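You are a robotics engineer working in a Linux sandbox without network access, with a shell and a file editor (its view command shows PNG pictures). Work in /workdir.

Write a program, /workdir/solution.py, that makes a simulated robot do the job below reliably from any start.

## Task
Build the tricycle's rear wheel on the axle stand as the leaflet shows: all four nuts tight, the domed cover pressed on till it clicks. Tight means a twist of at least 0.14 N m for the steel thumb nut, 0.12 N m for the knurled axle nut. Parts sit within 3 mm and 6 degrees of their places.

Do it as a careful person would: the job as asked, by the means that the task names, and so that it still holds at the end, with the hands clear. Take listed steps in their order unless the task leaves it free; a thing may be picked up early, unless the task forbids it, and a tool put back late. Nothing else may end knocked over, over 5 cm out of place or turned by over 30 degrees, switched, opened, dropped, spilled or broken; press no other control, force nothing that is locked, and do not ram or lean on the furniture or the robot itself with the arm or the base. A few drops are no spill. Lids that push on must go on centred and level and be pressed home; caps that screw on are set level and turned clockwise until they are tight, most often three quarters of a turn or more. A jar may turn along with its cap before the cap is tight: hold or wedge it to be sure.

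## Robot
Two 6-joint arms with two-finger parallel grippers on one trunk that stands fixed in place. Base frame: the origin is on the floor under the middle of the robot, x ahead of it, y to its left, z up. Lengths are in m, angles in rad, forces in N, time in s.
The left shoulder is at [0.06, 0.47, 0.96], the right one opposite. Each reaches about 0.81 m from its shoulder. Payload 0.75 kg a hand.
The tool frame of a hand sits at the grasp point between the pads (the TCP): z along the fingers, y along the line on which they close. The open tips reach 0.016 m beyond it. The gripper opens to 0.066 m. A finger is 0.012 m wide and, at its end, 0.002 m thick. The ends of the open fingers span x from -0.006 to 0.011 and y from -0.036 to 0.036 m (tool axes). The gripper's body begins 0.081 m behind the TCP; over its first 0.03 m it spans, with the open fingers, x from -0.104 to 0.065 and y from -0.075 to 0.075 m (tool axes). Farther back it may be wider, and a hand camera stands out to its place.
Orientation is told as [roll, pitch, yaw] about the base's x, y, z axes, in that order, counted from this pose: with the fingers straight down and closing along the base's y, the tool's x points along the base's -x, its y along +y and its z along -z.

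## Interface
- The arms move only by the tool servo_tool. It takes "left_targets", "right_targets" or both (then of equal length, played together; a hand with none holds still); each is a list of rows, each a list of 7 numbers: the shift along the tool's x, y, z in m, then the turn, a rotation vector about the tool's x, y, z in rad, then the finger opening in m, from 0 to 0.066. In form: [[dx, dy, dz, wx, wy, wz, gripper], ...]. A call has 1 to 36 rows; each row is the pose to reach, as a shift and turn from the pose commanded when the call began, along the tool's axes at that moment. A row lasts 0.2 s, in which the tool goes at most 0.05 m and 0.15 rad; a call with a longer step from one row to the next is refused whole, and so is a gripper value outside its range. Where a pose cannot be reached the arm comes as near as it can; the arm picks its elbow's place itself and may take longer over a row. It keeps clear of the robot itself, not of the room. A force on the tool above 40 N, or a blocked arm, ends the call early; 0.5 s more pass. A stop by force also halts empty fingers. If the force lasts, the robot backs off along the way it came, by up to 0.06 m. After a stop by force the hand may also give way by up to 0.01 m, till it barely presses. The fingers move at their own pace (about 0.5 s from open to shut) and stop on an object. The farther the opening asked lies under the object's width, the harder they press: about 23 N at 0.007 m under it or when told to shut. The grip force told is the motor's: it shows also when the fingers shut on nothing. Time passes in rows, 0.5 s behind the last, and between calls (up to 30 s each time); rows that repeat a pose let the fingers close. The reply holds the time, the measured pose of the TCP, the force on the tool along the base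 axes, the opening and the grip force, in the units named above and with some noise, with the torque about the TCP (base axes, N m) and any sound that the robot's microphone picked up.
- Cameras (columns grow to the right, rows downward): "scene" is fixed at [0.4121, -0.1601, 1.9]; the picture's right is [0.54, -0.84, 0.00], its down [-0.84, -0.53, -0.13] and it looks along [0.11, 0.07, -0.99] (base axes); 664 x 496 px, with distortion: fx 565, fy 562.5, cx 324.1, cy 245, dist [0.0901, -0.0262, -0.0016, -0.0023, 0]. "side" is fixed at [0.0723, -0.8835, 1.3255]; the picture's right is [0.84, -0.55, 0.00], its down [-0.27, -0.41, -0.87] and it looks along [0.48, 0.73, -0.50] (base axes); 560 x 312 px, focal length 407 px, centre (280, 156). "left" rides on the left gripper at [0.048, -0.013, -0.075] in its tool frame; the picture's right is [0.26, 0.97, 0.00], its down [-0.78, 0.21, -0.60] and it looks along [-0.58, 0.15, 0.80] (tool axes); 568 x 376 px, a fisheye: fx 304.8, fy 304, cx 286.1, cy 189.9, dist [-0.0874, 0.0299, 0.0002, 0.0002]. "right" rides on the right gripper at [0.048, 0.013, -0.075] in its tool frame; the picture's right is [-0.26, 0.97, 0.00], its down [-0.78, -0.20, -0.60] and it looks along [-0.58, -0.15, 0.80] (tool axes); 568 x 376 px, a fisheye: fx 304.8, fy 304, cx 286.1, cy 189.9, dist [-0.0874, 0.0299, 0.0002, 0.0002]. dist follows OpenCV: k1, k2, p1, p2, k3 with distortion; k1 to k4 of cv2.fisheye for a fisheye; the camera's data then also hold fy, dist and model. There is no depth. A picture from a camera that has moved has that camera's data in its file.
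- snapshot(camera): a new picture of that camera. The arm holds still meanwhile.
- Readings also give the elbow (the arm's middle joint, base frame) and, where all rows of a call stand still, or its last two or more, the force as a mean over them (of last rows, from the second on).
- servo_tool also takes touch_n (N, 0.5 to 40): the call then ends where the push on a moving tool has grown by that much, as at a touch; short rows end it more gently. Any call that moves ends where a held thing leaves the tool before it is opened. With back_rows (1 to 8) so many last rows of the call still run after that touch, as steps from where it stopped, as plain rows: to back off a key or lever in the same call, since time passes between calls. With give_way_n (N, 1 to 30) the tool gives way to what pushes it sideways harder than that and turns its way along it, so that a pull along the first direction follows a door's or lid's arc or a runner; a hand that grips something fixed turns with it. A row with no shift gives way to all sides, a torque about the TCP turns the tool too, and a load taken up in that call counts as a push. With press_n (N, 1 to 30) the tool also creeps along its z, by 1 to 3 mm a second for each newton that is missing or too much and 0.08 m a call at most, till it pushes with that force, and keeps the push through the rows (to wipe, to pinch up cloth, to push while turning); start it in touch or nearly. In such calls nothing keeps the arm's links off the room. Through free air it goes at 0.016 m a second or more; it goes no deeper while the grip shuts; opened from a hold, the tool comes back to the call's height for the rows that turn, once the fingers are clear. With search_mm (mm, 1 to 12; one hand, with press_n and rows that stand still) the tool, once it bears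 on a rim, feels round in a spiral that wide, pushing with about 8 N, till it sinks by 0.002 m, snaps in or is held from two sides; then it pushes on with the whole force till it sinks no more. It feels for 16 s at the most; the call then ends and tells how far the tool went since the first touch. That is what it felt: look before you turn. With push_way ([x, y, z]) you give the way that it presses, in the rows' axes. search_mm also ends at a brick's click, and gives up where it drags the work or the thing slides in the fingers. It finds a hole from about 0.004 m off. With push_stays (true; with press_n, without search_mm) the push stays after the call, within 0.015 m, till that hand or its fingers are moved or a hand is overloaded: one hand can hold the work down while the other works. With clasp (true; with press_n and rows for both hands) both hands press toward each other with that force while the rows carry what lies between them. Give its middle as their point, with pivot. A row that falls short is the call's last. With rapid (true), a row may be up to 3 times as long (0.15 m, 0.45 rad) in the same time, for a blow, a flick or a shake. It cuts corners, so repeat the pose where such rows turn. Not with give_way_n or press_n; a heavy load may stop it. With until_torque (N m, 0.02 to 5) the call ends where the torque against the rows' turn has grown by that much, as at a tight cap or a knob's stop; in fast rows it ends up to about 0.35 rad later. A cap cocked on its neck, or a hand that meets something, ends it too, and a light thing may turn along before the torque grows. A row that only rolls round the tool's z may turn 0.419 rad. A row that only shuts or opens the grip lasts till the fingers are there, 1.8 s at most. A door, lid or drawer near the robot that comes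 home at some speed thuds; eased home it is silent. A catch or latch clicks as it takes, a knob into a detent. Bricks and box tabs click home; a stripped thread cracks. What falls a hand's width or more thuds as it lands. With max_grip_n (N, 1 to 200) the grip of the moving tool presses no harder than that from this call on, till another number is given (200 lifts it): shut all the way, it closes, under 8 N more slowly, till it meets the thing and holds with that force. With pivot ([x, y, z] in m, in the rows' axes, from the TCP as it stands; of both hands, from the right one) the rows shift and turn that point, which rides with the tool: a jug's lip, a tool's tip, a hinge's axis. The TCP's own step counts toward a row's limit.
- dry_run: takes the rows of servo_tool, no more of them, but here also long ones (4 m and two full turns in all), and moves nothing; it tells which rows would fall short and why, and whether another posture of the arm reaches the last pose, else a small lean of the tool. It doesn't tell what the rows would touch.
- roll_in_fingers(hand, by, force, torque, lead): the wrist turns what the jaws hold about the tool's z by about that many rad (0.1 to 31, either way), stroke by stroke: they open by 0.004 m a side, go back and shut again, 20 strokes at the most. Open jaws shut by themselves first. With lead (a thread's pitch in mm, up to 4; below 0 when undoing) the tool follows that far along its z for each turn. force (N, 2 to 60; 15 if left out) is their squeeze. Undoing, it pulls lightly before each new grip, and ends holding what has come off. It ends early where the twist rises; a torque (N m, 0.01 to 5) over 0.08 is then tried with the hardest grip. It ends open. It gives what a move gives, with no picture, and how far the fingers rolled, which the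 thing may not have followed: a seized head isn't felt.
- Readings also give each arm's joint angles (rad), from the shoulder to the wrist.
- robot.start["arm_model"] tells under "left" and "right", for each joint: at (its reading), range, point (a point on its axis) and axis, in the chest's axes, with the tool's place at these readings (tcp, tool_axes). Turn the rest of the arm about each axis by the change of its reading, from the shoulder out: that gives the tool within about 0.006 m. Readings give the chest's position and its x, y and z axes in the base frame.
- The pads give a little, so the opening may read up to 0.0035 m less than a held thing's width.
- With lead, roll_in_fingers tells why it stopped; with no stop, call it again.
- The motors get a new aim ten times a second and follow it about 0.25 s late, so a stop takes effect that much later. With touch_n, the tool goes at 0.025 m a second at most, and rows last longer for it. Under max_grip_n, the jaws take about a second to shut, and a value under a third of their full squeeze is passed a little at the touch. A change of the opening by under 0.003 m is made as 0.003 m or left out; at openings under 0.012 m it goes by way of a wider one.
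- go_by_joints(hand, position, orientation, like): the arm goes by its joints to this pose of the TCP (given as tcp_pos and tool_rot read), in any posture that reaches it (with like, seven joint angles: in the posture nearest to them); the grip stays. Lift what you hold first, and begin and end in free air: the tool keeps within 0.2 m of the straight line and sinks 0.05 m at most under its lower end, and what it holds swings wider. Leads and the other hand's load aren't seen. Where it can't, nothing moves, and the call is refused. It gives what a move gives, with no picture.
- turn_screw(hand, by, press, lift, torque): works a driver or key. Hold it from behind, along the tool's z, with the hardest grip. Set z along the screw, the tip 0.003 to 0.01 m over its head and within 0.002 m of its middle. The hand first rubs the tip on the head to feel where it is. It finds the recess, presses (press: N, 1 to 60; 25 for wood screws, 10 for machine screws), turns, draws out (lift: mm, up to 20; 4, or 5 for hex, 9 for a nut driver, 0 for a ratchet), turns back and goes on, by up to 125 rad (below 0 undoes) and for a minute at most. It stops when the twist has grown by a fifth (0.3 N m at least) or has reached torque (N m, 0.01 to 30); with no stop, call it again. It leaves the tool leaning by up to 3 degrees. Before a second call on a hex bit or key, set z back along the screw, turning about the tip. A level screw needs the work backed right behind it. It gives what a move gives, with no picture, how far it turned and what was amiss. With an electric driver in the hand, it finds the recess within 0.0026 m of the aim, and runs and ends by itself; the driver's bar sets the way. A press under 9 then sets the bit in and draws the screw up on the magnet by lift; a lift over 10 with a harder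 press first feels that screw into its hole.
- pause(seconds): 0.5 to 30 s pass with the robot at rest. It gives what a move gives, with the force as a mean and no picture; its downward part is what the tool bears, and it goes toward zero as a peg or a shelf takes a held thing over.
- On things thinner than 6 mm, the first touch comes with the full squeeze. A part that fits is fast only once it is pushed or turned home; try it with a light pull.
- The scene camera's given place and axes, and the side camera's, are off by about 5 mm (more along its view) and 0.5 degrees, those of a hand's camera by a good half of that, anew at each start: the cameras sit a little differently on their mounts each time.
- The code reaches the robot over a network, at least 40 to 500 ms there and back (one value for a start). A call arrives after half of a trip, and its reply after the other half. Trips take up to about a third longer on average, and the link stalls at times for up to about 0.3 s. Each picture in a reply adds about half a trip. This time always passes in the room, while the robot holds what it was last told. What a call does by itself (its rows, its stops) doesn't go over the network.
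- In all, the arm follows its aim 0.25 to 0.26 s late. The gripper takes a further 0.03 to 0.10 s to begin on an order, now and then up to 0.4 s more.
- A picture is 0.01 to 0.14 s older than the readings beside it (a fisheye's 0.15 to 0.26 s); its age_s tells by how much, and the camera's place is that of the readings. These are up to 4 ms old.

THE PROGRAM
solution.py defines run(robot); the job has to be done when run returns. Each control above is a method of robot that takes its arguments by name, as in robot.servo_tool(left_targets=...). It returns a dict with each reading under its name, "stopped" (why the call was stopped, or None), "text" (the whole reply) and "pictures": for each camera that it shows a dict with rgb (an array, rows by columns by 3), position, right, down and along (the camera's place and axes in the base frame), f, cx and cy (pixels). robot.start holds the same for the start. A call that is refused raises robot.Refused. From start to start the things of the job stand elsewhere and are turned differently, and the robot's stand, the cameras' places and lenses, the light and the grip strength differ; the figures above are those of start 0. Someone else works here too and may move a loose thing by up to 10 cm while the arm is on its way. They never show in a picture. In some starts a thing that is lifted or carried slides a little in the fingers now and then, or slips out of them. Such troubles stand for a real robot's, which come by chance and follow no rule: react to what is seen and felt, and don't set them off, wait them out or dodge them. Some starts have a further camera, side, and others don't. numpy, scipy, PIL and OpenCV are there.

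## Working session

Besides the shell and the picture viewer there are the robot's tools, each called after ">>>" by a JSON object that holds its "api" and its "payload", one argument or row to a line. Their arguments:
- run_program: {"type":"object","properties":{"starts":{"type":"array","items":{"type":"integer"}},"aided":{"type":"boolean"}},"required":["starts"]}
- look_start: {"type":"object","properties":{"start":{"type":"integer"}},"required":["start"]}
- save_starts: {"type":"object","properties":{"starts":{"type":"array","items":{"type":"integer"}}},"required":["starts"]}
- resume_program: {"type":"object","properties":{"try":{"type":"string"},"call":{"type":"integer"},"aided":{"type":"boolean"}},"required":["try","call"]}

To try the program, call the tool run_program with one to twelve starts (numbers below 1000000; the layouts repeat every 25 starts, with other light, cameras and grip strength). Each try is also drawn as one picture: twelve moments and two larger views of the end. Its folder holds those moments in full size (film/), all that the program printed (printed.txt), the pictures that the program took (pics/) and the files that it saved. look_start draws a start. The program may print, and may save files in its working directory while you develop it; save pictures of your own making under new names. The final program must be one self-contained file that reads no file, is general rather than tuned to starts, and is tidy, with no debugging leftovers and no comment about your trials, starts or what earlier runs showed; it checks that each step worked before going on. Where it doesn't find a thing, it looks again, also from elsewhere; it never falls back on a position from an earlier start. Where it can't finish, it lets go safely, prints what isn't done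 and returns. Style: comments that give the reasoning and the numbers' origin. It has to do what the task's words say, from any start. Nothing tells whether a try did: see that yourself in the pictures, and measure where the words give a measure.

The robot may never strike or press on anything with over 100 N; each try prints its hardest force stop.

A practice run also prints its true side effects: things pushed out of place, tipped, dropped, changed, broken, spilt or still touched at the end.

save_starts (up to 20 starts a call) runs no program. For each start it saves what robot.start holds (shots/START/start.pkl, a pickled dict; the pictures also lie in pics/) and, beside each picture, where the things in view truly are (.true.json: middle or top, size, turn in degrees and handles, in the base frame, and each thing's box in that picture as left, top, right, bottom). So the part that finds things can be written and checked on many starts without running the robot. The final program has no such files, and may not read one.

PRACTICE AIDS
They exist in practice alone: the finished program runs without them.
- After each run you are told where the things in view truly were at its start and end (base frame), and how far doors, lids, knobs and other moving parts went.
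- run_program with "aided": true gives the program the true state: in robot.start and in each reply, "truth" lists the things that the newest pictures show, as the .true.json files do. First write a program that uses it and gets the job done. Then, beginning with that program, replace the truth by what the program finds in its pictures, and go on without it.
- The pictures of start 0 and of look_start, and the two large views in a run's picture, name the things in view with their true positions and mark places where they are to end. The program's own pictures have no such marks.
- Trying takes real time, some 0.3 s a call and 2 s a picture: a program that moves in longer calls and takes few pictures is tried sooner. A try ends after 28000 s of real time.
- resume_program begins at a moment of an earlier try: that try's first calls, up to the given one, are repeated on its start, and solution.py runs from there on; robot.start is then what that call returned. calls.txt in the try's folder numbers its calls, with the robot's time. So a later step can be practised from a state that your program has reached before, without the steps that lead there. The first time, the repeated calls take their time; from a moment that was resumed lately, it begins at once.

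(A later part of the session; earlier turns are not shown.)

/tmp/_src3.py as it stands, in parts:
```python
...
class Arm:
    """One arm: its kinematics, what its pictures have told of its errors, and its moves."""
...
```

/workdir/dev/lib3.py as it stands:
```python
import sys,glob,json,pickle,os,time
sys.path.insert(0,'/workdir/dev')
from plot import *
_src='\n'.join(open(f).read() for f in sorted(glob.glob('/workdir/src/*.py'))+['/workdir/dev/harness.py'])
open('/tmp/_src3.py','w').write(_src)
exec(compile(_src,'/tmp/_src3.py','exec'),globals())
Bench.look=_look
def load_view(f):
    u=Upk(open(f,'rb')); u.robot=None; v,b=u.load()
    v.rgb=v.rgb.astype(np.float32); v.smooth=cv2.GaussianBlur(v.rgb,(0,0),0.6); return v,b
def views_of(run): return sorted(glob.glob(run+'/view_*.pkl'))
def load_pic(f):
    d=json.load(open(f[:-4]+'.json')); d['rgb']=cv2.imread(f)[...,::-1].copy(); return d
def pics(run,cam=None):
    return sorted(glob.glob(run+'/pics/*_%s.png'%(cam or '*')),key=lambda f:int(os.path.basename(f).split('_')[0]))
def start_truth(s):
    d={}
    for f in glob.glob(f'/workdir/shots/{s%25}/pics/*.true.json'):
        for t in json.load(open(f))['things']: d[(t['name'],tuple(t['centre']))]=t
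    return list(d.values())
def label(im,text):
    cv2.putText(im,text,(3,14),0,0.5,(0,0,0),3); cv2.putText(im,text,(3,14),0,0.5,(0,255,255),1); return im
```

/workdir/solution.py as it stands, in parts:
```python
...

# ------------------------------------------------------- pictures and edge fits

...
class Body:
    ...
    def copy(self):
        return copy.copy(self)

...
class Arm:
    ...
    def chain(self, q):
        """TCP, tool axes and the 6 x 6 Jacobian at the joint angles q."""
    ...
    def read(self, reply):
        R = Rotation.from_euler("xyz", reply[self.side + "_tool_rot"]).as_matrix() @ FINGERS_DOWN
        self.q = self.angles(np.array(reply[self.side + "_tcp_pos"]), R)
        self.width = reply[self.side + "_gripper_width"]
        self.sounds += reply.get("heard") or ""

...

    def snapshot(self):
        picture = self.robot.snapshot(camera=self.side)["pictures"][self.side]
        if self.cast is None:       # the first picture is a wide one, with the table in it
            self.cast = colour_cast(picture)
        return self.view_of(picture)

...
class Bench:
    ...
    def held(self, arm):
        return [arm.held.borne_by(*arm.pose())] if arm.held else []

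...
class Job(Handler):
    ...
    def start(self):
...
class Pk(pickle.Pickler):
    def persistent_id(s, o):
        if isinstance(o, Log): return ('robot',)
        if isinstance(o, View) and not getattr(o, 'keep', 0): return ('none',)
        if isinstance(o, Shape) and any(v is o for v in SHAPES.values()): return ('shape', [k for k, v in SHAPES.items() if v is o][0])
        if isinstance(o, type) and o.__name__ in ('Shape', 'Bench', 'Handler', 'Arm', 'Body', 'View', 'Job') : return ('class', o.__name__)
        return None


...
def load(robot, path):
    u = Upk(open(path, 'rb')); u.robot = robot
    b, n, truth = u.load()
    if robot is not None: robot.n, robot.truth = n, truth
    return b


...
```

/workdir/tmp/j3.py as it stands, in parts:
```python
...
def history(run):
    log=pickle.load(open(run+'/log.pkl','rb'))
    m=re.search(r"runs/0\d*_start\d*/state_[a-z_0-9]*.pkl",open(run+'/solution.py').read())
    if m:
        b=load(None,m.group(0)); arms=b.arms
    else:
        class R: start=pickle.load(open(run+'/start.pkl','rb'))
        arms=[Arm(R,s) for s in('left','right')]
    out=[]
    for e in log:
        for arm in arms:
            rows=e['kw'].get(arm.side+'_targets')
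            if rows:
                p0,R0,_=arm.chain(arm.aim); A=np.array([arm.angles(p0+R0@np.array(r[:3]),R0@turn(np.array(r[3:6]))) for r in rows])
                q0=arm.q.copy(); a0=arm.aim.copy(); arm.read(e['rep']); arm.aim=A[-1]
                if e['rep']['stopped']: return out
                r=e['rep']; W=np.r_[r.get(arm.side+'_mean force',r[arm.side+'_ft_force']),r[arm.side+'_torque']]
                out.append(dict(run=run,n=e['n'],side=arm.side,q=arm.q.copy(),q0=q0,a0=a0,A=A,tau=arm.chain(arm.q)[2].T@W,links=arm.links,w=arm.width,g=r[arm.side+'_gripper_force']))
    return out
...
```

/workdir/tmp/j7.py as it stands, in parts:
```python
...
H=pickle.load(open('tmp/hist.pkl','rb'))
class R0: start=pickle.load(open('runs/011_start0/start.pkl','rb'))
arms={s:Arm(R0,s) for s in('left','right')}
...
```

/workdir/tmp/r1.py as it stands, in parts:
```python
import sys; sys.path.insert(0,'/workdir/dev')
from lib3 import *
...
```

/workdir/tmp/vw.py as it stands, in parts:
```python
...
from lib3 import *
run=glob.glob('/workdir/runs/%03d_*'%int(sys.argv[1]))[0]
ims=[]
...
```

>>> {"api": "run_program", "payload": {
  "starts": [0],
  "aided": true
}}

```text
start 0: the program ran to its end; ended at 1010 s after 524 calls; force stops 0; side effects: none; picture: runs/031_start0/film.png
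truly, at the start (base frame, m): black axle collar middle [0.509, 0.331, 0.746], turned 153.0 degrees; studded wheel disc middle [0.706, -0.311, 0.765], turned 179.0 degrees; solid tyre middle [0.671, 0.221, 0.76], turned -178.0 degrees; drilled wheel disc middle [0.532, -0.495, 0.756], turned -87.0 degrees; nylon wheel bush middle [0.531, 0.243, 0.758], turned -22.0 degrees; thick axle washer middle [0.49, 0.13, 0.759], turned -90.0 degrees; steel thumb nut middle [0.476, -0.13, 0.759], turned -173.0 degrees; steel thumb nut middle [0.473, -0.091, 0.759], turned -1.0 degrees; steel thumb nut middle [0.536, -0.304, 0.759], turned 66.0 degrees; knurled axle nut middle [0.479, 0.049, 0.755], turned 79.0 degrees; domed axle cover middle [0.452, -0.031, 0.759], turned 21.0 degrees
truly, at the end (base frame, m): black axle collar middle [0.643, -0.099, 0.779], turned 175.0 degrees; studded wheel disc middle [0.643, -0.099, 0.801], turned -142.0 degrees; solid tyre middle [0.642, -0.1, 0.799], turned 133.0 degrees; drilled wheel disc middle [0.642, -0.099, 0.807], turned -143.0 degrees; nylon wheel bush middle [0.532, 0.243, 0.758], turned -22.0 degrees; thick axle washer middle [0.491, 0.13, 0.759], turned -90.0 degrees; steel thumb nut middle [0.477, -0.13, 0.759], turned -173.0 degrees; steel thumb nut middle [0.599, -0.105, 0.812], turned -47.0 degrees; steel thumb nut middle [0.537, -0.304, 0.759], turned 66.0 degrees; knurled axle nut middle [0.48, 0.049, 0.755], turned 79.0 degrees; domed axle cover middle [0.453, -0.031, 0.759], turned 21.0 degrees
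!  [353] stopped: stopped in row 15 (right hand): the held thing left the tool; the commanded pose is now the measured one
Trying again: stopped in row 15 (right hand): the held thing left the tool; the commanded pose is now the measured one.
Trying again: the fingers missed the thumb nut.
Trying again: the fingers missed the thumb nut.
Trying again: the fingers missed the thumb nut.
Trying again: the fingers missed the thumb nut.
Trying again: the fingers missed the thumb nut.
Trying again: the fingers missed the thumb nut.
Trying again: the fingers missed the thumb nut.
Trying again: the fingers missed the thumb nut.
Trying again: the fingers missed the thumb nut.
Trying again: the fingers missed the thumb nut.
Trying again: the fingers missed the thumb nut.
Stopped: the thumb nut could not be fitted. Not done: thumb nut, thumb nut, thumb nut, bush, washer, axle nut, cover.
!end: calls 524 t=1009 cpu=53
```

```bash
cd /workdir && cut -c1-190 runs/031_start0/out.txt | sed -n 8,150p
```

```text
 [31]   closed 21.1 of 21.4 22.9 moved [ 0.  -0.3  0.1]
 [33]   hold m 0.82/0.75 n 102 shift [ 1.1  0.1 -0.6] turn [ 0.2 -1.2 -0. ] w 21.1 est-true [-1.2  0.8 -0.3] z 22.3 tilt 1 yaw 153.0
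 [33] set down left
 [35]   hold m 0.77/0.71 n 103 shift [-0.3 -0.  -0. ] turn [-0.2 -0.1 -0. ] w 21.1 est-true [-2.6 -0.   0.2] z 18.3 tilt 1 yaw -167.0
 [43] pick collar right at [-98.2 139.1   0. ] tilt 0 slant 45 az 60 seat ease 0.37
      settle 3 [1.1 1.6 0.9] [-0.  -0.2  0. ]
 [52]   closed 20.9 of 21.4 22.8 moved [0.1 0.1 0.1]
 [54]   hold m 0.69/0.64 n 99 shift [-0.5 -0.3  1. ] turn [-0.  -1.8  0. ] w 20.9 est-true [-0.3 -0.6 -0.2] z 34.3 tilt 0 yaw -166.0
 [54] put on collar ease 0.41 
 [56]   hold m 0.74/0.69 n 102 shift [ 0.1  0.  -0.2] turn [ 0.1  0.8 -0. ] w 20.9 est-true [-0.8 -0.5  0.1] z 105.3 tilt 2 yaw 153.0
 [59]   hold m 0.75/0.71 n 100 shift [ 0.1 -0.  -0. ] turn [ 0.2  0.  -0. ] w 20.9 est-true [-0.7 -0.  -0. ] z 100.3 tilt 1 yaw 154.0
 [62]   hold m 0.64/0.59 n 98 shift [ 0.2 -0.  -0.1] turn [-0.1 -0.2  0. ] w 20.6 est-true [-0.4 -0.6 -0. ] z 95.3 tilt 1 yaw 154.0
 [62]   line_up [ 0.1 -0.6 95.3] tilt [-0.5 -0.  -0.1]
 [68]   wiggle [ 0.1  0.2 45.8] tilt [ 0.1 -0.3  0.2]
 [70]   wiggle [-0.1  0.  35.5] tilt [-0.2 -0.3  0.1]
 [72]   slide_on [ 0.7  0.4 24.4] tilt [-0.1 -0.3  0.3]
 [73]   hold m 0.37/0.35 n 84 shift [0. 0. 0.] turn [0. 0. 0.] w 20.4 est-true [ 0.9 -0.  -0.2] z 24.3 tilt 1 yaw 160.0
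 [77]   gauge m 0.68/0.60 n 112 [-0.6 -0.1 24. ] tilt 1.5 est-true [-0.1 -0.2 -0.3] z 24.3 tilt 0 yaw 160.0
== state 01 at call 77, t=158, cpu=27
 [79] pick studded disc right at [  66.7 -211.2    0.3] tilt 0 slant 35 az 9 seat ease 0.48
      settle 3 [ 0.7 -1.6  2. ] [-0.  -0.1  0. ]
      settle 3 [2.4 0.  3.2] [-0.  -0.1  0. ]
 [88]   closed 21.4 of 21.6 23.0 moved [ 0.1  0.3 -0.1]
 [90]   hold m 0.66/0.61 n 309 shift [-0.4 -0.1  0.7] turn [-0.  -0.9  0.4] w 21.4 est-true [-0.  -0.8 -0. ] z 28.3 tilt 0 yaw 178.0
 [90] put on studded disc ease 0.39 
 [92] view not placed
 [92]   hold m 0.66/0.59 n 308 shift [ 0.1 -0.1 -0.1] turn [ 0.   0.2 -0.4] w 21.4 est-true [-0.7 -1.2  0.2] z 100.3 tilt 2 yaw -160.0
      settle 3 [-0.7  0.8 -1.2] [0.1 0.  0.2]
 [96] view not placed
 [96]   hold m 0.67/0.61 n 308 shift [-0. -0. -0.] turn [-0.  0. -0.] w 21.4 est-true [-0.3 -0.7 -0. ] z 96.3 tilt 1 yaw -159.0
 [100] view not placed
 [100]   hold m 0.66/0.58 n 305 shift [-0.1 -0.  -0. ] turn [-0.  -0.3  0.1] w 21.4 est-true [-0.  -1.1  0.9] z 93.3 tilt 1 yaw -160.0
      settle 3 [-2.1  1.  -3.8] [-0.1  0.6  0.5]
 [104] view not placed
 [104]   hold m 0.64/0.56 n 302 shift [-0.  0. -0.] turn [-0.1 -0.5  0. ] w 21.1 est-true [-0.6 -0.8  0.5] z 89.3 tilt 1 yaw -159.0
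      settle 3 [-2.2  0.5 -2.8] [-0.1  0.6  0.1]
 [107]   line_up [-2.6  0.4 93. ] tilt [-0.1  0.6  0.1]
 [112]   wiggle [ 0.1  0.2 57.1] tilt [-0.2  0.5  0.3]
 [114]   slide_on [ 0.2  0.3 37. ] tilt [-0.   0.2  0.2]
 [115]   hold m 0.60/0.53 n 272 shift [-0.9  0.   0.2] turn [-0.2  1.6 -0.6] w 21.1 est-true [-1.3 -1.4 -0.2] z 32.3 tilt 3 yaw -163.0
 [119]   gauge m 0.58/0.51 n 283 [ 0.4  0.  36.3] tilt 0.6 est-true [ 1.  -0.1 -0. ] z 36.3 tilt 0 yaw -163.0
== state 02 at call 119, t=223, cpu=31
 [122] pick tyre left at [ 28.4 322.4   0.1] tilt 0 slant 30 az 10 seat ease 0.20
 [130]   closed 19.2 of 19.3 23.2 moved [-0.4 -0.1 -0.3]
 [132] view not placed
 [132]   hold m 0.82/0.78 n 109 shift [ 0.4 -0.4 -0.6] turn [ 0.2 -0.2 -0.2] w 19.2 est-true [ 0.1  0.5 -0.8] z 26.3 tilt 0 yaw -177.0
 [134]   hold m 0.79/0.75 n 106 shift [ 0.1 -0.1 -0.1] turn [ 0.1 -0.2 -0.1] w 19.2 est-true [-1.1  0.2 -0.2] z 127.3 tilt 0 yaw 134.0
 [136]   hold m 0.78/0.74 n 109 shift [ 0.1  0.  -0. ] turn [-0.   0.  -0.1] w 19.2 est-true [-0.6  0.4 -0.4] z 126.3 tilt 0 yaw 134.0
 [136] pick tyre right at [-162.6   96.8  127.1] tilt 0 slant 30 az 38 seat ease 0.20
      settle 3 [0.8 1.  1.8] [ 0.2 -0.4 -0.1]
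 [145]   closed 18.0 of 19.3 22.9 moved [-0.2  0.9  0.2]
 [150]   hold m 0.75/0.71 n 122 shift [-0.4 -0.8 -0.2] turn [-0.7  0.3 -0. ] w 18.0 est-true [ 1.1  0.2 -0.7] z 126.3 tilt 1 yaw 136.0
 [150] put on tyre ease 0.20 
 [152]   hold m 0.87/0.82 n 122 shift [-0.7  0.1  0.1] turn [-0.1  0.4  0.3] w 18.0 est-true [ 0.5 -0.5 -0.6] z 101.3 tilt 1 yaw 119.0
      settle 3 [-2.1 -2.1 -3. ] [-0.4  0.6  0.3]
 [156]   hold m 0.90/0.86 n 110 shift [-0.5  0.1  0.1] turn [-0.1  0.1  0.1] w 18.0 est-true [ 0.2 -0.9 -1.3] z 51.3 tilt 1 yaw 117.0
      settle 3 [-1.2  1.8 -1.9] [-0.  -0.   0.2]
 [160]   hold m 0.90/0.86 n 114 shift [-0.2  0.  -0. ] turn [-0.   0.1  0.2] w 18.0 est-true [ 0.7 -1.  -1. ] z 50.3 tilt 0 yaw 116.0
      settle 3 [ 1.1 -0.4  3.7] [-0.2 -0.4  0.2]
 [164]   hold m 0.89/0.85 n 114 shift [ 0.1 -0.  -0.1] turn [-0.  -0.   0.4] w 18.0 est-true [ 0.9 -0.1 -0.9] z 54.3 tilt 0 yaw 118.0
 [167]   line_up [ 0.8 -1.  51.8] tilt [ 0.  -0.4 -0.2]
 [169]   slide_on [ 0.6 -1.  38.5] tilt [-0.  -0.1 -0.1]
 [170]   hold m 0.91/0.85 n 81 shift [-0.5 -0.   0.2] turn [ 0.1  0.1 -0.1] w 17.8 est-true [ 1.  -0.8 -0.6] z 39.3 tilt 0 yaw 116.0
 [174] stand shifted [1.5 1.6 0. ] match 0.59/0.56
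 [174]   gauge None
 [176]   gauge m 0.56/0.48 n 360 [-0.8 -0.9 39.2] tilt 1.2 est-true [ 1.4  1.1 -0.4] z 39.3 tilt 0 yaw 117.0
== state 03 at call 176, t=310, cpu=36
 [178] pick drilled disc right at [-107.8 -395.1   -0.1] tilt 7 slant 40 az 93 seat ease 0.50
      settle 3 [-0.9 -1.3  3.3] [ 0.1 -0.2  0. ]
 [187]   closed 31.4 of 32.2 22.4 moved [-0.   0.9 -0.2]
 [189]   hold m 0.60/0.55 n 369 shift [ 0.9 -0.3 -0. ] turn [-0.3  0.3  0.2] w 31.4 est-true [-0.9  0.   0.4] z 17.3 tilt 7 yaw -87.0
 [189] put on drilled disc ease 0.52 
 [191]   hold m 0.62/0.60 n 368 shift [-0.1 -0.2 -0.2] turn [ 0.3  0.2 -0. ] w 31.4 est-true [-0.3  0.2 -0. ] z 105.3 tilt 1 yaw -164.0
 [195]   hold m 0.62/0.60 n 368 shift [ 0.1  0.  -0.1] turn [-0.1 -0.1 -0.1] w 31.4 est-true [-0.1  0.1  0.3] z 73.3 tilt 1 yaw -164.0
 [199]   hold m 0.63/0.60 n 356 shift [-0.  0. -0.] turn [-0. -0.  0.] w 31.4 est-true [ 0.2 -0.3  0. ] z 68.3 tilt 1 yaw -163.0
      settle 3 [ 1.6  0.4 -1. ] [-0.1  0.3  0.3]
 [203]   hold m 0.62/0.59 n 354 shift [-0.  0. -0.] turn [ 0. -0. -0.] w 31.4 est-true [ 0.   0.2 -0.2] z 68.3 tilt 1 yaw -163.0
 [204]   line_up [ 0.1  0.1 69.4] tilt [-0.2 -0.   0.2]
 [206]   wiggle [-3.  -0.1 61.6] tilt [-0.2 -0.1  0.1]
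 [209]   wiggle [-1.2  0.6 51. ] tilt [-0.2 -0.3 -0.1]
 [209]   slide_on [-1.2  0.6 51. ] tilt [-0.2 -0.3 -0.1]
 [210] stand shifted [-2.1  0.2  0. ] match 0.60/0.56
 [210]   hold m 0.46/0.40 n 332 shift [-0.4  0.1  0.7] turn [ 0.2  0.1 -0.6] w 31.4 est-true [0.1 0.4 0.2] z 49.3 tilt 1 yaw -164.0
 [214]   gauge m 0.75/0.67 n 309 [-0.3 -0.  50.5] tilt 0.8 est-true [-0.2  0.1  0.2] z 50.3 tilt 0 yaw -164.0
== state 04 at call 214, t=377, cpu=38
 [216] pick thumb nut right at [-167.3    7.9    0.1] tilt 0 slant 30 az 80 seat ease 0.82
 [218] view not placed
 [221]   closed 18.7 of 19.8 23.4 moved [-0.1 -0.1 -0.2]
 [223] view not placed
 [223]   hold m 0.84/0.80 n 100 shift [ 0.9 -0.5 -0.4] turn [-0.2 -0.2  0. ] w 18.7 est-true [-0.   0.8 -1.2] z 32.3 tilt 0 yaw -1.0
 [223] put on thumb nut ease 0.84 angle -47
 [225]   hold m 0.75/0.70 n 100 shift [-0.1  0.  -0.1] turn [-0.1  0.1  0. ] w 18.7 est-true [-0.1  0.4 -0.9] z 109.3 tilt 0 yaw -44.0
 [229]   hold m 0.84/0.80 n 100 shift [-0.2 -0.   0.3] turn [-0.  -0.5 -0. ] w 18.7 est-true [ 0.7  0.1 -0.7] z 71.3 tilt 0 yaw -45.0
 [233]   hold m 0.87/0.83 n 100 shift [-0.2 -0.   0.1] turn [-0.1  0.  -0. ] w 18.7 est-true [ 0.1  0.2 -0.8] z 68.3 tilt 1 yaw -45.0
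 [235]   hold m 0.86/0.82 n 99 shift [-0.1 -0.   0. ] turn [-0.1  0.  -0. ] w 18.7 est-true [ 0.   0.6 -1.3] z 67.3 tilt 1 yaw -45.0
 [236]   line_up [-0.3  0.2 67. ] tilt [-0.2  0.1 -0.2]
 [237]   slide_on [-1.1 -1.2 57.5] tilt [-0.2  0.1 -0.1]
 [238]   hold m 0.77/0.70 n 100 shift [-0.3 -0.   0.2] turn [-0.1 -0.1 -0. ] w 18.7 est-true [ 0.6  0.5 -0.9] z 58.3 tilt 0 yaw -45.0
 [239]   glide   az 35 -> 58 (58) [-0.5  7.5  1. ] Tz -0.01 w 18.7
 [240]   glide   az 58 -> 8 (8) [-1.1  6.   0.7] Tz 0.05 w 18.7
 [244]   gauge m 0.73/0.67 n 112 [ 0.1 -0.  58. ] tilt 0.5 est-true [ 0.   0.9 -0.3] z 58.3 tilt 0 yaw -72.0
 [244] screw
      settle 2 [2.9 0.6 3.3] [-0.1  0.   0. ]
 [252]   glide 0.07  az 78 -> -11 (-12) [-0.1  6.1  1.4] Tz 0.07 w 19.0
 [271]   gauge m 0.77/0.70 n 141 [ 0.2 -0.8 56.8] tilt 0.3 est-true [ 0.1  0.4 -0.5] z 57.3 tilt 0 yaw -176.0
 [292]   gauge m 0.76/0.72 n 142 [-0.1 -0.6 55.8] tilt 0.6 est-true [-0.4  0.2 -0.5] z 55.3 tilt 0 yaw 92.0
 [313]   gauge m 0.76/0.74 n 139 [ 0.4 -0.8 54.8] tilt 0.4 est-true [-0.1 -0.1 -0.5] z 54.3 tilt 0 yaw 2.0
 [334]   gauge m 0.70/0.63 n 136 [-0.6  0.1 53.8] tilt 0.7 est-true [-0.4  0.2 -0.5] z 53.3 tilt 0 yaw -89.0
 [348]   glide 0.07 STOP az 79 -> 50 (-12) [ 0.5 16.6  0.5] Tz -0.06 w 18.7
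 [351]   glide   az 50 -> 79 (78) [2.8 3.7 8.1] Tz -0.05 w 24.7
!  [353] stopped: stopped in row 15 (right hand): the held thing left the tool; the commanded pose is now the measured one
Trying again: stopped in row 15 (right hand): the held thing left the tool; the commanded pose is now the measured one.
== state mishap353 at call 353, t=737, cpu=43
 [359]   gauge None
 [361]   gauge None
 [361] screw
 [368]   glide 0.07 STOP az 79 -> -7 (-11) [ 0.6 28.6 -0.5] Tz -0.20 w 18.7
 [371]   glide   az -7 -> 79 (79) [1.7 3.9 9.2] Tz -0.05 w 24.7
 [373]   glide 0.2  az 79 -> -9 (-11) [ 3.1 23.6 10. ] Tz 0.19 w 18.7
 [376]   glide   az -9 -> 79 (79) [2.1 0.3 9.8] Tz -0.09 w 24.7
Trying again: the fingers missed the thumb nut.
== state mishap377 at call 377, t=786, cpu=44
 [383]   gauge None
 [385]   gauge None
 [385] screw
      settle 2 [-0.3  0.2 -1.5] [0.2 0.2 0.1]
Trying again: the fingers missed the thumb nut.
== state mishap391 at call 391, t=808, cpu=45
 [397]   gauge None
 [399] stand shifted [-1.3 -1.4  0. ] match 0.58/0.61
 [399]   gauge None
 [399] screw
      settle 2 [-0.5 -1.7 -0.1] [ 0.   0.  -0.1]
Trying again: the fingers missed the thumb nut.
== state mishap406 at call 406, t=830, cpu=46
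 [412]   gauge None
 [414]   gauge None
 [414] screw
Trying again: the fingers missed the thumb nut.
== state mishap421 at call 421, t=853, cpu=47
 [427]   gauge None
 [429]   gauge None
 [429] screw
```

```bash
cd /workdir && cat > dev/again.py <<'EOF'
"""re-run a try's own solution.py on its recorded replies"""
import sys,glob,json,pickle,os,time,cv2,numpy as np
class End(BaseException): pass
class Again:
    class Refused(Exception): pass
    def __init__(s,run,upto=10**9):
        s.log=pickle.load(open(run+'/log.pkl','rb')); s.start=pickle.load(open(run+'/start.pkl','rb')); s.i=s.k=0; s.upto=upto
        fs=sorted(glob.glob(run+'/pics/*.png'),key=lambda f:int(os.path.basename(f).split('_')[0]))
        s.files=[f for f in fs if not os.path.basename(f).startswith('000')]
    def __getattr__(s,n):
        if n.startswith('__'): raise AttributeError(n)
        def f(**kw):
            if s.i>=min(len(s.log),s.upto): raise End()
            e=s.log[s.i]; s.i+=1
            assert e['call']==n,(s.i,n,e['call'])
            rep=dict(e['rep'])
            if n=='snapshot':
                fn=s.files[s.k]; s.k+=1
                d=json.load(open(fn[:-4]+'.json')); d['rgb']=cv2.imread(fn)[...,::-1].copy(); rep['pictures']={kw['camera']:d}
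            return rep
        return f
def again(n,patch=None,upto=10**9):
    run=os.path.abspath(glob.glob('/workdir/runs/%03d_*'%n)[0]); r=Again(run,upto)
    g={'__name__':'sol'}; exec(compile(open(run+'/solution.py').read(),run+'/solution.py','exec'),g)
    g['save']=lambda *a:0; g['Bench'].look=g['_look']
    if patch: patch(g)
    out=sys.stdout; os.makedirs('/tmp/again',exist_ok=True); os.chdir('/tmp/again')
    try: g['run'](r)
    except End: pass
    sys.stdout=out; os.chdir('/workdir')
    return g
EOF
cat > tmp/a1.py <<'EOF'
import sys; sys.path.insert(0,'/workdir/dev')
from again import *
REC=[]
def patch(g):
    A=g['Arm']; f=A.track_aim; fo=A.follow
    def follow(s,path,*a,**k):
        s.q0=s.q.copy(); s.a0=s.aim.copy(); s.path=path; return fo(s,path,*a,**k)
    A.follow=follow
    def t(s,miss,way):
        a=s.aim.copy(); f(s,miss,way)
        J=s.chain(s.q)[2]
        REC.append(dict(n=s.robot.n,side=s.side,miss=miss,way=way,da=s.aim-a,fr=s.friction.copy(),rows=len(s.path),want=s.path[-1]-s.q0,got=s.q-s.q0,dp=J[:3]@miss,aimmove=a-s.a0,q=s.q.copy(),held=s.held and s.held.kind))
    A.track_aim=t
again(31,patch,250)
pickle.dump(REC,open('tmp/rec.pkl','wb'))
np.set_printoptions(precision=0,suppress=True,linewidth=220,formatter={'float':lambda x:'%4.0f'%x})
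for r in REC:
    if 79<r['n']<108 or 152<r['n']<168: print(r['n'],r['rows'],'want',np.clip(r['want']*1e3,-99,99),'aim',np.clip(r['aimmove']*1e3,-99,99),'miss',r['miss']*1e3,'da',r['da']*1e3,'dp',r['dp']*1e3,'fr',r['fr']*1e3)
EOF
time python3 tmp/a1.py | tail -50
```

```text
!end: calls 250 t=436 cpu=42
80 6 want [  27   38   99  -99  -99   99] aim [  39   38   99  -99  -99   99] miss [  -5   -5   11    5   -9   -8] da [  -4   -4   10    4   -6   -6] dp [  -0   -3   -0] fr [   6   -0   -2   -1    1    3]
82 2 want [   5   40   -9  -12  -27   17] aim [   5   41  -21  -13  -31   16] miss [  -0    8  -14    5    8  -10] da [  -1    7  -14    5    7   -6] dp [   1    1   -1] fr [   6   -0   -2   -1    1    3]
83 1 want [   0   -8   14   -5   -8   10] aim [   0  -37   26   -5   -7    6] miss [   5   -3   14  -13  -15   17] da [   4   -3   14  -10  -10   13] dp [  -2    2   -2] fr [   6   -0   -2   -1    1    3]
84 1 want [  -5    3  -14   13   15  -17] aim [ -16   33  -27   11   14  -19] miss [  -3   -2   -2    3    2   -6] da [  -2   -1   -1    2    1   -4] dp [   1   -1    2] fr [   6   -0   -2   -1    1    3]
85 5 want [   3   25    0   -8  -23   12] aim [  14   24    6   -9  -26   16] miss [   4   -1   -0  -13    2   16] da [   4   -1    3   -9   -1   11] dp [  -0    1    1] fr [   6   -0   -2   -1    1    2]
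86 1 want [  -4    1    0   13   -2  -16] aim [ -16    1    1   10    1  -16] miss [  -0   -1    1   -7   -4    8] da [   1   -1    5   -5   -3    5] dp [   1   -0    1] fr [   6   -0   -2   -1    1    3]
87 1 want [   0    1   -1    7    4   -8] aim [   1    1  -13    5    7   -6] miss [  -0    3  -17    3   13   -4] da [  -0    5  -15    3   10   -3] dp [   2    0    3] fr [   6   -0   -2   -1    0    3]
89 5 want [   0  -56   -3   12   59  -14] aim [   3  -88   -9   23   64  -28] miss [  -1    4   -1    1    7    1] da [   0    3   -4    0    3   -0] dp [  -1   -1   -3] fr [   6    0   -2   -1    0    3]
91 13 want [  99   52  -99   90   99  -99] aim [  99   84  -99   89   99  -99] miss [  -1    1    5    4    3    2] da [  -1   -0    2    1   -0   -0] dp [  -1   -1   -3] fr [   6    0   -2   -1    0    3]
93 1 want [   0   -1   20   -1  -31   -9] aim [  -0  -33   40    2  -32   -8] miss [   0    1    2    1    9    1] da [   0   -0   -1    0    3    0] dp [  -2   -1   -2] fr [   6    0   -2   -1    0    3]
94 1 want [  -0   -1   -2   -1   -9   -1] aim [  -4    0  -13   -0   -3   -0] miss [   1   -2    8    3   -1   -1] da [  -1   -3    6    1   -2   -1] dp [  -2    0   -2] fr [   6    0   -2   -1    1    3]
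95 1 want [  -1    2   -8   -3    1    1] aim [  -7   35   -6   -1    4    7] miss [   0   -3   10    4   -6   -4] da [  -1   -4    9    2   -5   -2] dp [  -1    0   -1] fr [   6    0   -2   -1    1    3]
97 1 want [  -0    3    3   -4   -9    3] aim [  -1    6   15   -2   -9    2] miss [  -0    3    1    3   -1   -2] da [  -1    2   -0    1   -1   -1] dp [  -0    0   -3] fr [   6    0   -2   -1    1    3]
98 1 want [   0   -3   -1   -3    1    2] aim [   4  -34  -14   -1    4    1] miss [  -0   -2    3   -4    0    5] da [   2   -1    2   -2   -1    3] dp [   0   -1   -0] fr [   6    0   -2   -1    1    3]
99 1 want [   0    2   -3    4   -0   -5] aim [   3   33   -2    3   -1   -9] miss [  -0   -1    3   -5   -4    6] da [   2   -1    3   -3   -2    3] dp [   0   -1   -0] fr [   6    0   -2   -0    1    3]
101 1 want [   0   11  -25    5   22   -5] aim [   1    8  -20    2   19   -2] miss [   0   -1   -2   -3    7    3] da [   1   -0   -3   -1    4    1] dp [  -0   -1    0] fr [   6    0   -2   -0    0    3]
102 1 want [  -0    1    2    3   -7   -3] aim [  -1    0   16    1   -6   -1] miss [  -0   -0   14    5   -7   -9] da [  -3   -4   11    3   -7   -4] dp [  -2   -0   -5] fr [   6    0   -2   -0    0    3]
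103 1 want [   0    0  -14   -5    7    9] aim [   0    1  -25   -4    9   11] miss [   1    0    8    4    3   -9] da [  -3   -4    5    3   -1   -4] dp [  -2   -0   -4] fr [   6    0   -2   -0    0    4]
105 1 want [  -1   11  -34    0   22    7] aim [  -6   17  -29    1   22    3] miss [   2   -4   11   -0   -8    7] da [   2   -4   11   -1   -7    3] dp [  -1    1   -1] fr [   6    0   -2   -0    0    4]
106 1 want [  -2    4  -11    0    8   -7] aim [  -2    4  -11    2    7  -10] miss [   1    3   -8   -0    0   -2] da [   0    3   -6    0    2   -0] dp [   1    1    1] fr [   6    0   -2   -0    0    4]
107 1 want [  -1   -3    8    0   -0    2] aim [  -0  -35   19    0   -3    7] miss [   1   -2    9   -0    3   -2] da [   0   -3    8    0   -4   -0] dp [  -2   -1   -3] fr [   6    0   -2   -0    0    4]
153 8 want [   4   40   84  -27  -99   58] aim [  16   42   99  -28  -99   53] miss [  -0   15  -26   -1   22  -12] da [  -1   13  -28    2   15   -5] dp [   1   -0   -2] fr [   6    1   -2   -0    1    4]
154 1 want [   0  -15   26    1  -22   12] aim [   0  -47   28   -1  -16    5] miss [   1    1   11   -3   -7    7] da [   2   -1    8   -2   -6    4] dp [  -2   -0   -4] fr [   6    2   -2   -0    1    4]
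155 1 want [  -1   -1  -11    3    7   -7] aim [ -14    1  -21    2   10  -12] miss [  -2    0    6   -1    4   -8] da [  -2   -1    2    1    0   -3] dp [  -1   -3   -3] fr [   6    2   -2    0    1    3]
157 1 want [   5   -2   13  -14  -20   38] aim [  17   -1   30  -16  -20   42] miss [   2   -6   21   -7  -12    5] da [   2   -7   18   -4  -10    5] dp [  -2   -0   -3] fr [   6    2   -2   -0    0    3]
158 1 want [  -2    6  -21    7   12   -5] aim [ -15   42  -31    5   13  -12] miss [  -1    8  -11    3    6   -9] da [  -1    6  -12    3    5   -5] dp [   1   -0   -2] fr [   6    2   -2   -0    0    3]
159 1 want [   1   -8   11   -3   -6    9] aim [  14  -41   24   -4   -8   11] miss [   3   -2   12   -1  -10   -0] da [   1   -3   10   -1   -7    2] dp [  -2    1   -2] fr [   6    2   -2   -0    0    3]
161 1 want [  -8    9  -23   25   10  -44] aim [ -19   45  -37   26   12  -51] miss [   4    5  -14   -2    7    4] da [   3    5  -12   -1    7    3] dp [   0    3    1] fr [   6    2   -2   -0    0    3]
162 1 want [  -4   -5   14    2   -7   -4] aim [  -3  -40   24    1   -9   -3] miss [  -1    0    1    1    4    2] da [  -0   -0   -1    0    1    0] dp [  -1   -1   -1] fr [   6    2   -2   -0    0    3]
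163 1 want [   1   -0   -1   -1   -4   -2] aim [   9    0   -9   -1   -1   -0] miss [  -0   -4   -2   -3    0   -3] da [  -0    0   -1   -1    0   -0] dp [   1    0    4] fr [   6    2   -2   -1    0    3]
165 1 want [   6   -5   18  -23   -4   51] aim [  10  -10   27  -25   -5   56] miss [   0    3  -11    2    8   -7] da [  -1    3  -10    2    7   -3] dp [   1    1    2] fr [   6    2   -2   -1    0    4]
166 1 want [  -0   -3   11   -2   -8    7] aim [  -3   -3   10   -2   -7    4] miss [   1   -5    7   -5    5    5] da [   2   -5    5   -3    0    3] dp [  -2   -1    0] fr [   6    2   -2   -1    0    3]
167 1 want [  -1    5   -7    5   -5   -5] aim [ -11   39  -17    4   -0  -10] miss [  -1   -4    9   -4  -11    5] da [  -0   -4   10   -2   -7    3] dp [   1   -1    0] fr [   6    2   -2   -1    0    4]
real	0m39.592s
user	0m41.835s
sys	0m0.290s
```

```bash
cd /workdir && grep -l "same " runs/*/out.txt runs/*/printed.txt 2>/dev/null; f=$(grep -l "same " runs/*/out.txt runs/*/printed.txt | head -1); cut -c1-170 $f | head -54
```

```text
runs/018_start0/out.txt
moved t 313.8 q [ -3.6  -9.8   3.7  -0.3 -11.5   1.2] aim-q [  5.1  -1.2  -4.7 -11.7  -5.2  -1.5] p [ 2.8 -1.3  6.7]
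pause t 315.0 q [ -2.7  -8.3   0.9  -1.4 -10.2   2.8] aim-q [  4.1  -2.7  -1.9 -10.6  -6.5  -3.1] p [ 2.8 -0.7  6.7]
pause t 316.2 q [-2.5 -8.   0.4 -1.6 -9.9  3.1] aim-q [  4.   -2.9  -1.4 -10.4  -6.8  -3.3] p [ 2.8 -0.6  6.7]
pause t 317.4 q [ -2.4  -9.    3.1  -0.3 -13.7   1.4] aim-q [  3.9  -2.   -4.1 -11.8  -3.   -1.7] p [ 2.7 -0.4  6.7]
pause t 318.6 q [ -2.3  -8.6   2.7  -0.4 -13.7   1.7] aim-q [  3.7  -2.4  -3.8 -11.6  -3.   -1.9] p [ 2.7 -0.3  6.6]
same  t 319.5 q [ -2.1  -8.4   2.3  -0.6 -13.5   2. ] aim-q [  3.6  -2.6  -3.3 -11.4  -3.2  -2.2] p [ 2.7 -0.2  6.6]
same  t 320.5 q [ -2.3  -8.9   2.5  -0.5 -13.3   1.7] aim-q [  3.7  -2.1  -3.5 -11.6  -3.5  -1.9] p [ 2.7 -0.3  6.8]
same  t 321.4 q [ -2.1  -8.5   2.2  -0.6 -13.3   2. ] aim-q [  3.6  -2.5  -3.2 -11.4  -3.5  -2.2] p [ 2.7 -0.2  6.7]
same  t 322.3 q [ -2.2  -8.2   1.7   0.7 -13.    0.1] aim-q [  3.7  -2.7  -2.7 -12.7  -3.7  -0.3] p [ 2.7 -0.1  6.7]
j4+3 t 323.2 q [ -2.   -8.3   2.1   0.4 -13.4   0.5] aim-q [  3.4  -2.7  -3.1 -12.4  -0.3  -0.7] p [ 2.6 -0.   6.6]
j4+3 t 324.1 q [ -1.8  -8.    1.6   0.2 -13.2   0.8] aim-q [  3.3  -3.   -2.6 -12.2   2.4  -1. ] p [2.6 0.1 6.6]
j4+3 t 325.1 q [ -2.2  -6.9  -0.2   7.6 -10.2  -5.8] aim-q [  3.7  -4.1  -0.8 -19.6   2.5   5.5] p [2.2 0.5 6.2]
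j4+3 t 326.0 q [-2.  -3.9 -8.2  3.8  6.7 -3. ] aim-q [  3.4  -7.    7.2 -15.8 -11.4   2.8] p [ 1.5 -0.2  5.3]
j4+3 t 326.9 q [-2.  -3.8 -8.1  3.8  6.5 -3. ] aim-q [  3.4  -7.2   7.1 -15.8  -8.2   2.8] p [ 1.5 -0.2  5.2]
j4+3 t 327.8 q [ -1.7  -2.9 -10.6   0.3   9.9  -1.6] aim-q [  3.2  -8.    9.6 -12.3  -8.6   1.3] p [ 1.6 -0.4  5.2]
j4-3 t 328.7 q [-1.9 -3.6 -8.8  0.4  9.7 -1.9] aim-q [  3.4  -7.4   7.8 -12.5 -11.4   1.7] p [ 1.4 -0.7  4.9]
j4-3 t 329.6 q [ -1.4  -2.3 -10.7  -5.3   9.2   3.3] aim-q [  2.8  -8.7   9.7  -6.7 -13.9  -3.5] p [ 1.9 -0.7  4.9]
j4-3 t 330.5 q [-1.3 -3.1 -8.2 -5.2  5.5  3.4] aim-q [  2.7  -7.9   7.2  -6.8 -13.2  -3.6] p [ 1.9 -0.6  4.9]
j4-3 t 331.4 q [-1.1 -2.9 -8.7 -5.4  5.7  3.6] aim-q [  2.6  -8.1   7.7  -6.6 -16.5  -3.9] p [ 1.9 -0.5  4.9]
j4-3 t 332.3 q [ -1.4  -2.2 -10.4  -1.3  -5.2  -0.8] aim-q [  2.8  -8.8   9.4 -10.8  -8.5   0.5] p [3.4 0.8 6.6]
j4-3 t 333.2 q [-1.  -2.5 -9.1 -1.7 -6.1 -0.2] aim-q [  2.5  -8.5   8.1 -10.4 -10.6  -0.1] p [3.2 0.9 6.4]
j3+4 t 334.2 q [-0.7 -2.5 -8.7  1.2 -8.4 -0.6] aim-q [ 2.1 -8.5  7.7 -9.2 -8.3  0.4] p [3.1 1.5 6.5]
j3+4 t 335.1 q [-1.  -2.1 -9.4  3.9 -7.9 -2.4] aim-q [ 2.4 -8.8  8.4 -7.9 -8.8  2.2] p [3.1 1.6 6.5]
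j3+4 t 336.1 q [ -0.7  -1.5 -12.9   6.   -0.9  -2.6] aim-q [  2.2  -9.5  11.9  -6.  -15.9   2.4] p [2.6 1.8 6.6]
j3+4 t 337.0 q [ -0.7  -2.4 -12.4  11.5  -6.1  -3.2] aim-q [  2.2  -8.6  11.4  -7.5 -10.6   3. ] p [2.9 2.7 7.8]
j3+4 t 337.9 q [ -0.5  -2.  -13.   15.3  -4.6  -3.3] aim-q [  2.   -9.   12.   -7.3 -12.1   3. ] p [2.5 3.1 7.6]
j3+4 t 338.8 q [ -0.6  -2.8 -10.1  19.7  -7.3  -1.7] aim-q [ 2.  -8.2  9.  -7.7 -9.4  1.4] p [2.1 3.4 7.3]
j1+4 t 339.8 q [ -0.3  -2.4 -11.1  19.3  -6.7  -1.1] aim-q [  1.7  -4.5  10.1  -7.3 -10.1   0.9] p [2.1 3.6 7.4]
j1+4 t 340.8 q [ -0.2  -1.4  -9.4  22.7 -12.2  -0.2] aim-q [  1.7  -1.5   8.3 -10.8  -4.5  -0. ] p [2.2 4.  6.7]
j1+4 t 341.7 q [ -0.6   4.5 -11.3  28.1  -6.9  -2.2] aim-q [  2.   -3.5  10.3 -16.1  -9.8   2. ] p [1.3 4.  2.7]
j1+4 t 342.6 q [  0.2   7.2 -11.1  33.2  -4.6  -9. ] aim-q [  1.3  -2.2  10.1 -21.2 -12.1   8.8] p [0.2 4.6 0.5]
j1+4 t 343.5 q [-0.1  8.1 -9.  33.7 -7.6 -9.8] aim-q [  1.6   1.    8.  -21.8  -9.1   9.5] p [ 0.2  4.4 -0.6]
j1+4 t 344.4 q [ -0.2  15.4  -6.4  35.9  -3.4 -12.1] aim-q [  1.6  -2.4   5.4 -23.9 -13.3  11.8] p [-1.5  3.7 -7.3]
j1-6 t 345.5 q [ -0.6  16.2  -8.   38.4  -0.4 -16. ] aim-q [  2.1  -9.1   7.  -26.4 -16.3  15.8] p [-1.6  3.6 -7.5]
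j1-6 t 346.4 q [  0.2  15.1  -5.5  33.3  -6.1 -10.4] aim-q [  1.2 -14.    4.4 -21.4 -10.6  10.2] p [-1.3  3.8 -7.1]
j1-6 t 347.6 q [ -0.5  15.4  -6.7  38.1  -0.  -15.7] aim-q [  1.9 -20.4   5.6 -26.1 -16.7  15.5] p [-1.9  3.5 -7.6]
j1-6 t 348.5 q [  0.3  15.1  -6.5  32.9  -3.2 -10. ] aim-q [  1.1 -26.1   5.4 -20.9 -13.6   9.8] p [-1.5  3.7 -7.1]
j1-6 t 349.4 q [  0.2  10.3  -2.2  34.4 -11.6 -11.1] aim-q [  1.3 -27.3   1.2 -22.4  -5.1  10.9] p [-0.9  4.  -4.5]
j1-6 t 350.3 q [  0.5   8.3  -2.4  32.2  -2.5 -10. ] aim-q [  1.  -31.3   1.4 -20.2 -14.3   9.7] p [-1.9  3.5 -4.2]
j2+4 t 351.2 q [ -0.1   3.6  -1.5  35.5  -5.5 -12.9] aim-q [  1.6 -26.5   4.5 -23.5 -11.3  12.7] p [-1.3  3.7 -0.9]
j2+4 t 352.1 q [  0.9   3.8   2.   29.9 -10.4  -6.8] aim-q [  0.5 -26.8   5.  -17.9  -6.3   6.6] p [-1.4  3.7 -1.9]
j2+4 t 353.0 q [  0.3   2.2   6.9  35.2 -10.5 -12.5] aim-q [  1.2 -25.1   4.1 -23.2  -6.3  12.3] p [-2.3  3.3 -2.8]
j2+4 t 353.9 q [  0.3   2.5  10.1  33.8 -11.1 -10.7] aim-q [  1.2 -25.4   4.9 -21.8  -5.7  10.5] p [-2.8  2.9 -4.3]
j2+4 t 354.8 q [ -0.3   2.   15.8  35.3 -12.2 -13.5] aim-q [  1.7 -25.    3.2 -23.4  -4.5  13.2] p [-3.6  2.1 -6.2]
j2+4 t 355.8 q [  0.4  -0.3  23.8  32.  -15.1 -11.1] aim-q [  1.1 -22.7  -0.8 -20.   -1.7  10.9] p [-4.7  1.5 -7.6]
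j2-5 t 356.6 q [  0.1   0.5  19.2  33.   -5.2 -12.2] aim-q [  1.4 -23.4  -1.3 -21.  -11.5  12. ] p [-5.1  1.2 -7.5]
j2-5 t 357.6 q [  0.3   0.7  16.4  30.6  -9.8 -11.4] aim-q [  1.1 -23.6  -3.5 -18.6  -6.9  11.1] p [-3.9  1.8 -5.9]
j2-5 t 358.5 q [  0.9   0.6   0.6  28.7  -0.  -10.4] aim-q [  0.5 -23.6   7.3 -16.7 -16.7  10.1] p [-2.2  3.2 -0.5]
j2-5 t 359.4 q [ 0.1  1.5 -7.7 16.6  2.1  4.6] aim-q [  1.3 -24.4  10.7  -4.6 -18.8  -4.8] p [0.1 2.3 2.1]
j2-5 t 360.3 q [ 0.7  0.5 -9.1 13.1  2.2  6.5] aim-q [  0.8 -23.5   7.   -1.1 -18.9  -6.7] p [0.4 2.5 3.2]
j2-5 t 361.3 q [ 0.6 -0.2 -7.7 20.4 -8.   5.9] aim-q [  0.8 -22.7   0.7  -8.4  -8.7  -6.1] p [1.1 3.8 4.6]
end: calls 228 t=361 cpu=0
```

```bash
cd /workdir && cat > tmp/a2.py <<'EOF'
import sys; sys.path.insert(0,'/workdir/dev')
from lib3 import *
np.set_printoptions(precision=1,suppress=True,linewidth=220,formatter={'float':lambda x:'%6.1f'%x})
L=pickle.load(open('runs/031_start0/log.pkl','rb'))
class R0: start=pickle.load(open('runs/031_start0/start.pkl','rb'))
a=Arm(R0,'right'); D=[]
for e in L:
    r=e['rep']
    if 'right_tcp_pos' in r and 'right_targets' in e['kw']:
        a.read(r); j=np.array(r['right_joint angles'])[[0,1,3,4,5,6]]
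        D.append((e['n'],a.q.copy(),j))
Q=np.array([d[1] for d in D]); J=np.array([d[2] for d in D])
for k in range(6):
    c=np.polyfit(J[:,k],Q[:,k],1); print(k,np.round(c,4).tolist(),'res std %.2f mrad'%((Q[:,k]-np.polyval(c,J[:,k])).std()*1e3))
S=np.sign([np.polyfit(J[:,k],Q[:,k],1)[0] for k in range(6)])
for i,d in enumerate(D):
    if 100<d[0]<108 or 156<d[0]<168: print(d[0],'dq',(Q[i]-Q[i-1])*1e3,'dj',(J[i]-J[i-1])*S*1e3)
print(L[101]['rep']['text'][:900])
EOF
python3 tmp/a2.py
```

```text
0 [1.0005, -0.0] res std 0.60 mrad
1 [0.9991, 0.1957] res std 0.99 mrad
2 [0.998, -0.1923] res std 1.85 mrad
3 [1.0025, -0.0002] res std 1.22 mrad
4 [1.0004, -0.0017] res std 1.64 mrad
5 [1.0009, 0.0013] res std 1.39 mrad
101 dq [   0.2    7.4  -21.5    2.1   26.0   -2.2] dj [   0.0   11.0  -26.0    2.0   31.0   -2.0]
102 dq [  -0.1    0.3   15.4    7.7  -14.1  -11.2] dj [   0.0   -2.0   17.0    7.0  -17.0  -10.0]
103 dq [   0.6    0.3   -5.4   -1.4   10.0   -0.7] dj [   0.0    2.0   -5.0   -2.0    8.0    0.0]
105 dq [   0.7    6.5  -20.7   -0.9    9.8   14.3] dj [   0.0    5.0  -23.0    2.0   13.0   10.0]
106 dq [  -1.0    6.8  -18.6    0.2    8.6   -8.0] dj [   0.0   11.0  -24.0   -2.0   14.0   -5.0]
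107 dq [  -0.2   -4.9   17.2   -0.0    2.7   -0.3] dj [   0.0   -7.0   23.0    0.0   -4.0    0.0]
157 dq [   7.3   -8.4   33.8  -20.9  -33.0   44.6] dj [   7.0   -7.0   30.0  -19.0  -30.0   44.0]
158 dq [  -3.5   13.8  -31.4   10.4   18.2  -14.8] dj [  -3.0   14.0  -32.0    8.0   18.0  -14.0]
159 dq [   4.0  -10.1   22.3   -4.2  -15.7    9.4] dj [   3.0   -9.0   21.0   -3.0  -14.0   10.0]
161 dq [  -3.3   15.3  -39.3   22.5   19.5  -39.0] dj [  -3.0   16.0  -38.0   21.0   17.0  -40.0]
162 dq [  -5.2   -5.0   14.3    3.3   -3.7   -1.9] dj [  -5.0   -7.0   14.0    3.0   -3.0   -1.0]
163 dq [   0.5   -4.5   -2.7   -4.3   -3.6   -4.6] dj [   0.0   -6.0    2.0   -1.0   -6.0   -6.0]
165 dq [   6.1   -2.3    7.8  -20.4    3.1   44.1] dj [   7.0   -1.0    5.0  -23.0    6.0   46.0]
166 dq [   1.1   -8.0   18.2   -7.2   -2.9   12.0] dj [   0.0   -7.0   17.0   -5.0   -6.0   10.0]
167 dq [  -2.2    1.4    1.6    0.7  -15.5    0.8] dj [  -2.0    1.0    0.0    1.0  -12.0    0.0]
t: 194.8
left_tcp_pos: [0.2553, 0.3256, 0.972]
left_tool_rot: [0.035, -0.063, -0.311]
left_ft_force: [0.6, 0.5, -0.7]
left_mean force: [0.4, 0.16, 0.26]
left_torque: [0.03, 0.0, -0.02]
left_gripper_width: 0.031
left_gripper_force: 0.1
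left_joint angles: [0.682, -0.368, 0.0, 2.244, -0.059, 1.222, 0.391]
left_elbow: [0.0189, 0.503, 1.2611]
right_tcp_pos: [0.6389, -0.099, 0.8764]
right_tool_rot: [-0.043, -0.572, 0.6]
right_ft_force: [1.8, 1.4, -1.5]
right_mean force: [1.93, 1.2, -0.53]
right_torque: [-0.09, 0.03, -0.05]
right_gripper_width: 0.0214
right_gripper_force: 23.0
right_joint angles: [0.579, 0.972, 0.0, 0.717, -0.042, 0.88, 0.009]
right_elbow: [0.295, -0.3161, 1.0801]
right joints allow a turn about the tool's z of: [2.967, -2.967]
chest position: [0.0001, -0.0001, 0.9599]
chest axes: [[1.0, 0.0, 0.0], [0.0, 1.0, 0.0], [0.0, 0.0, 1.0]]
```

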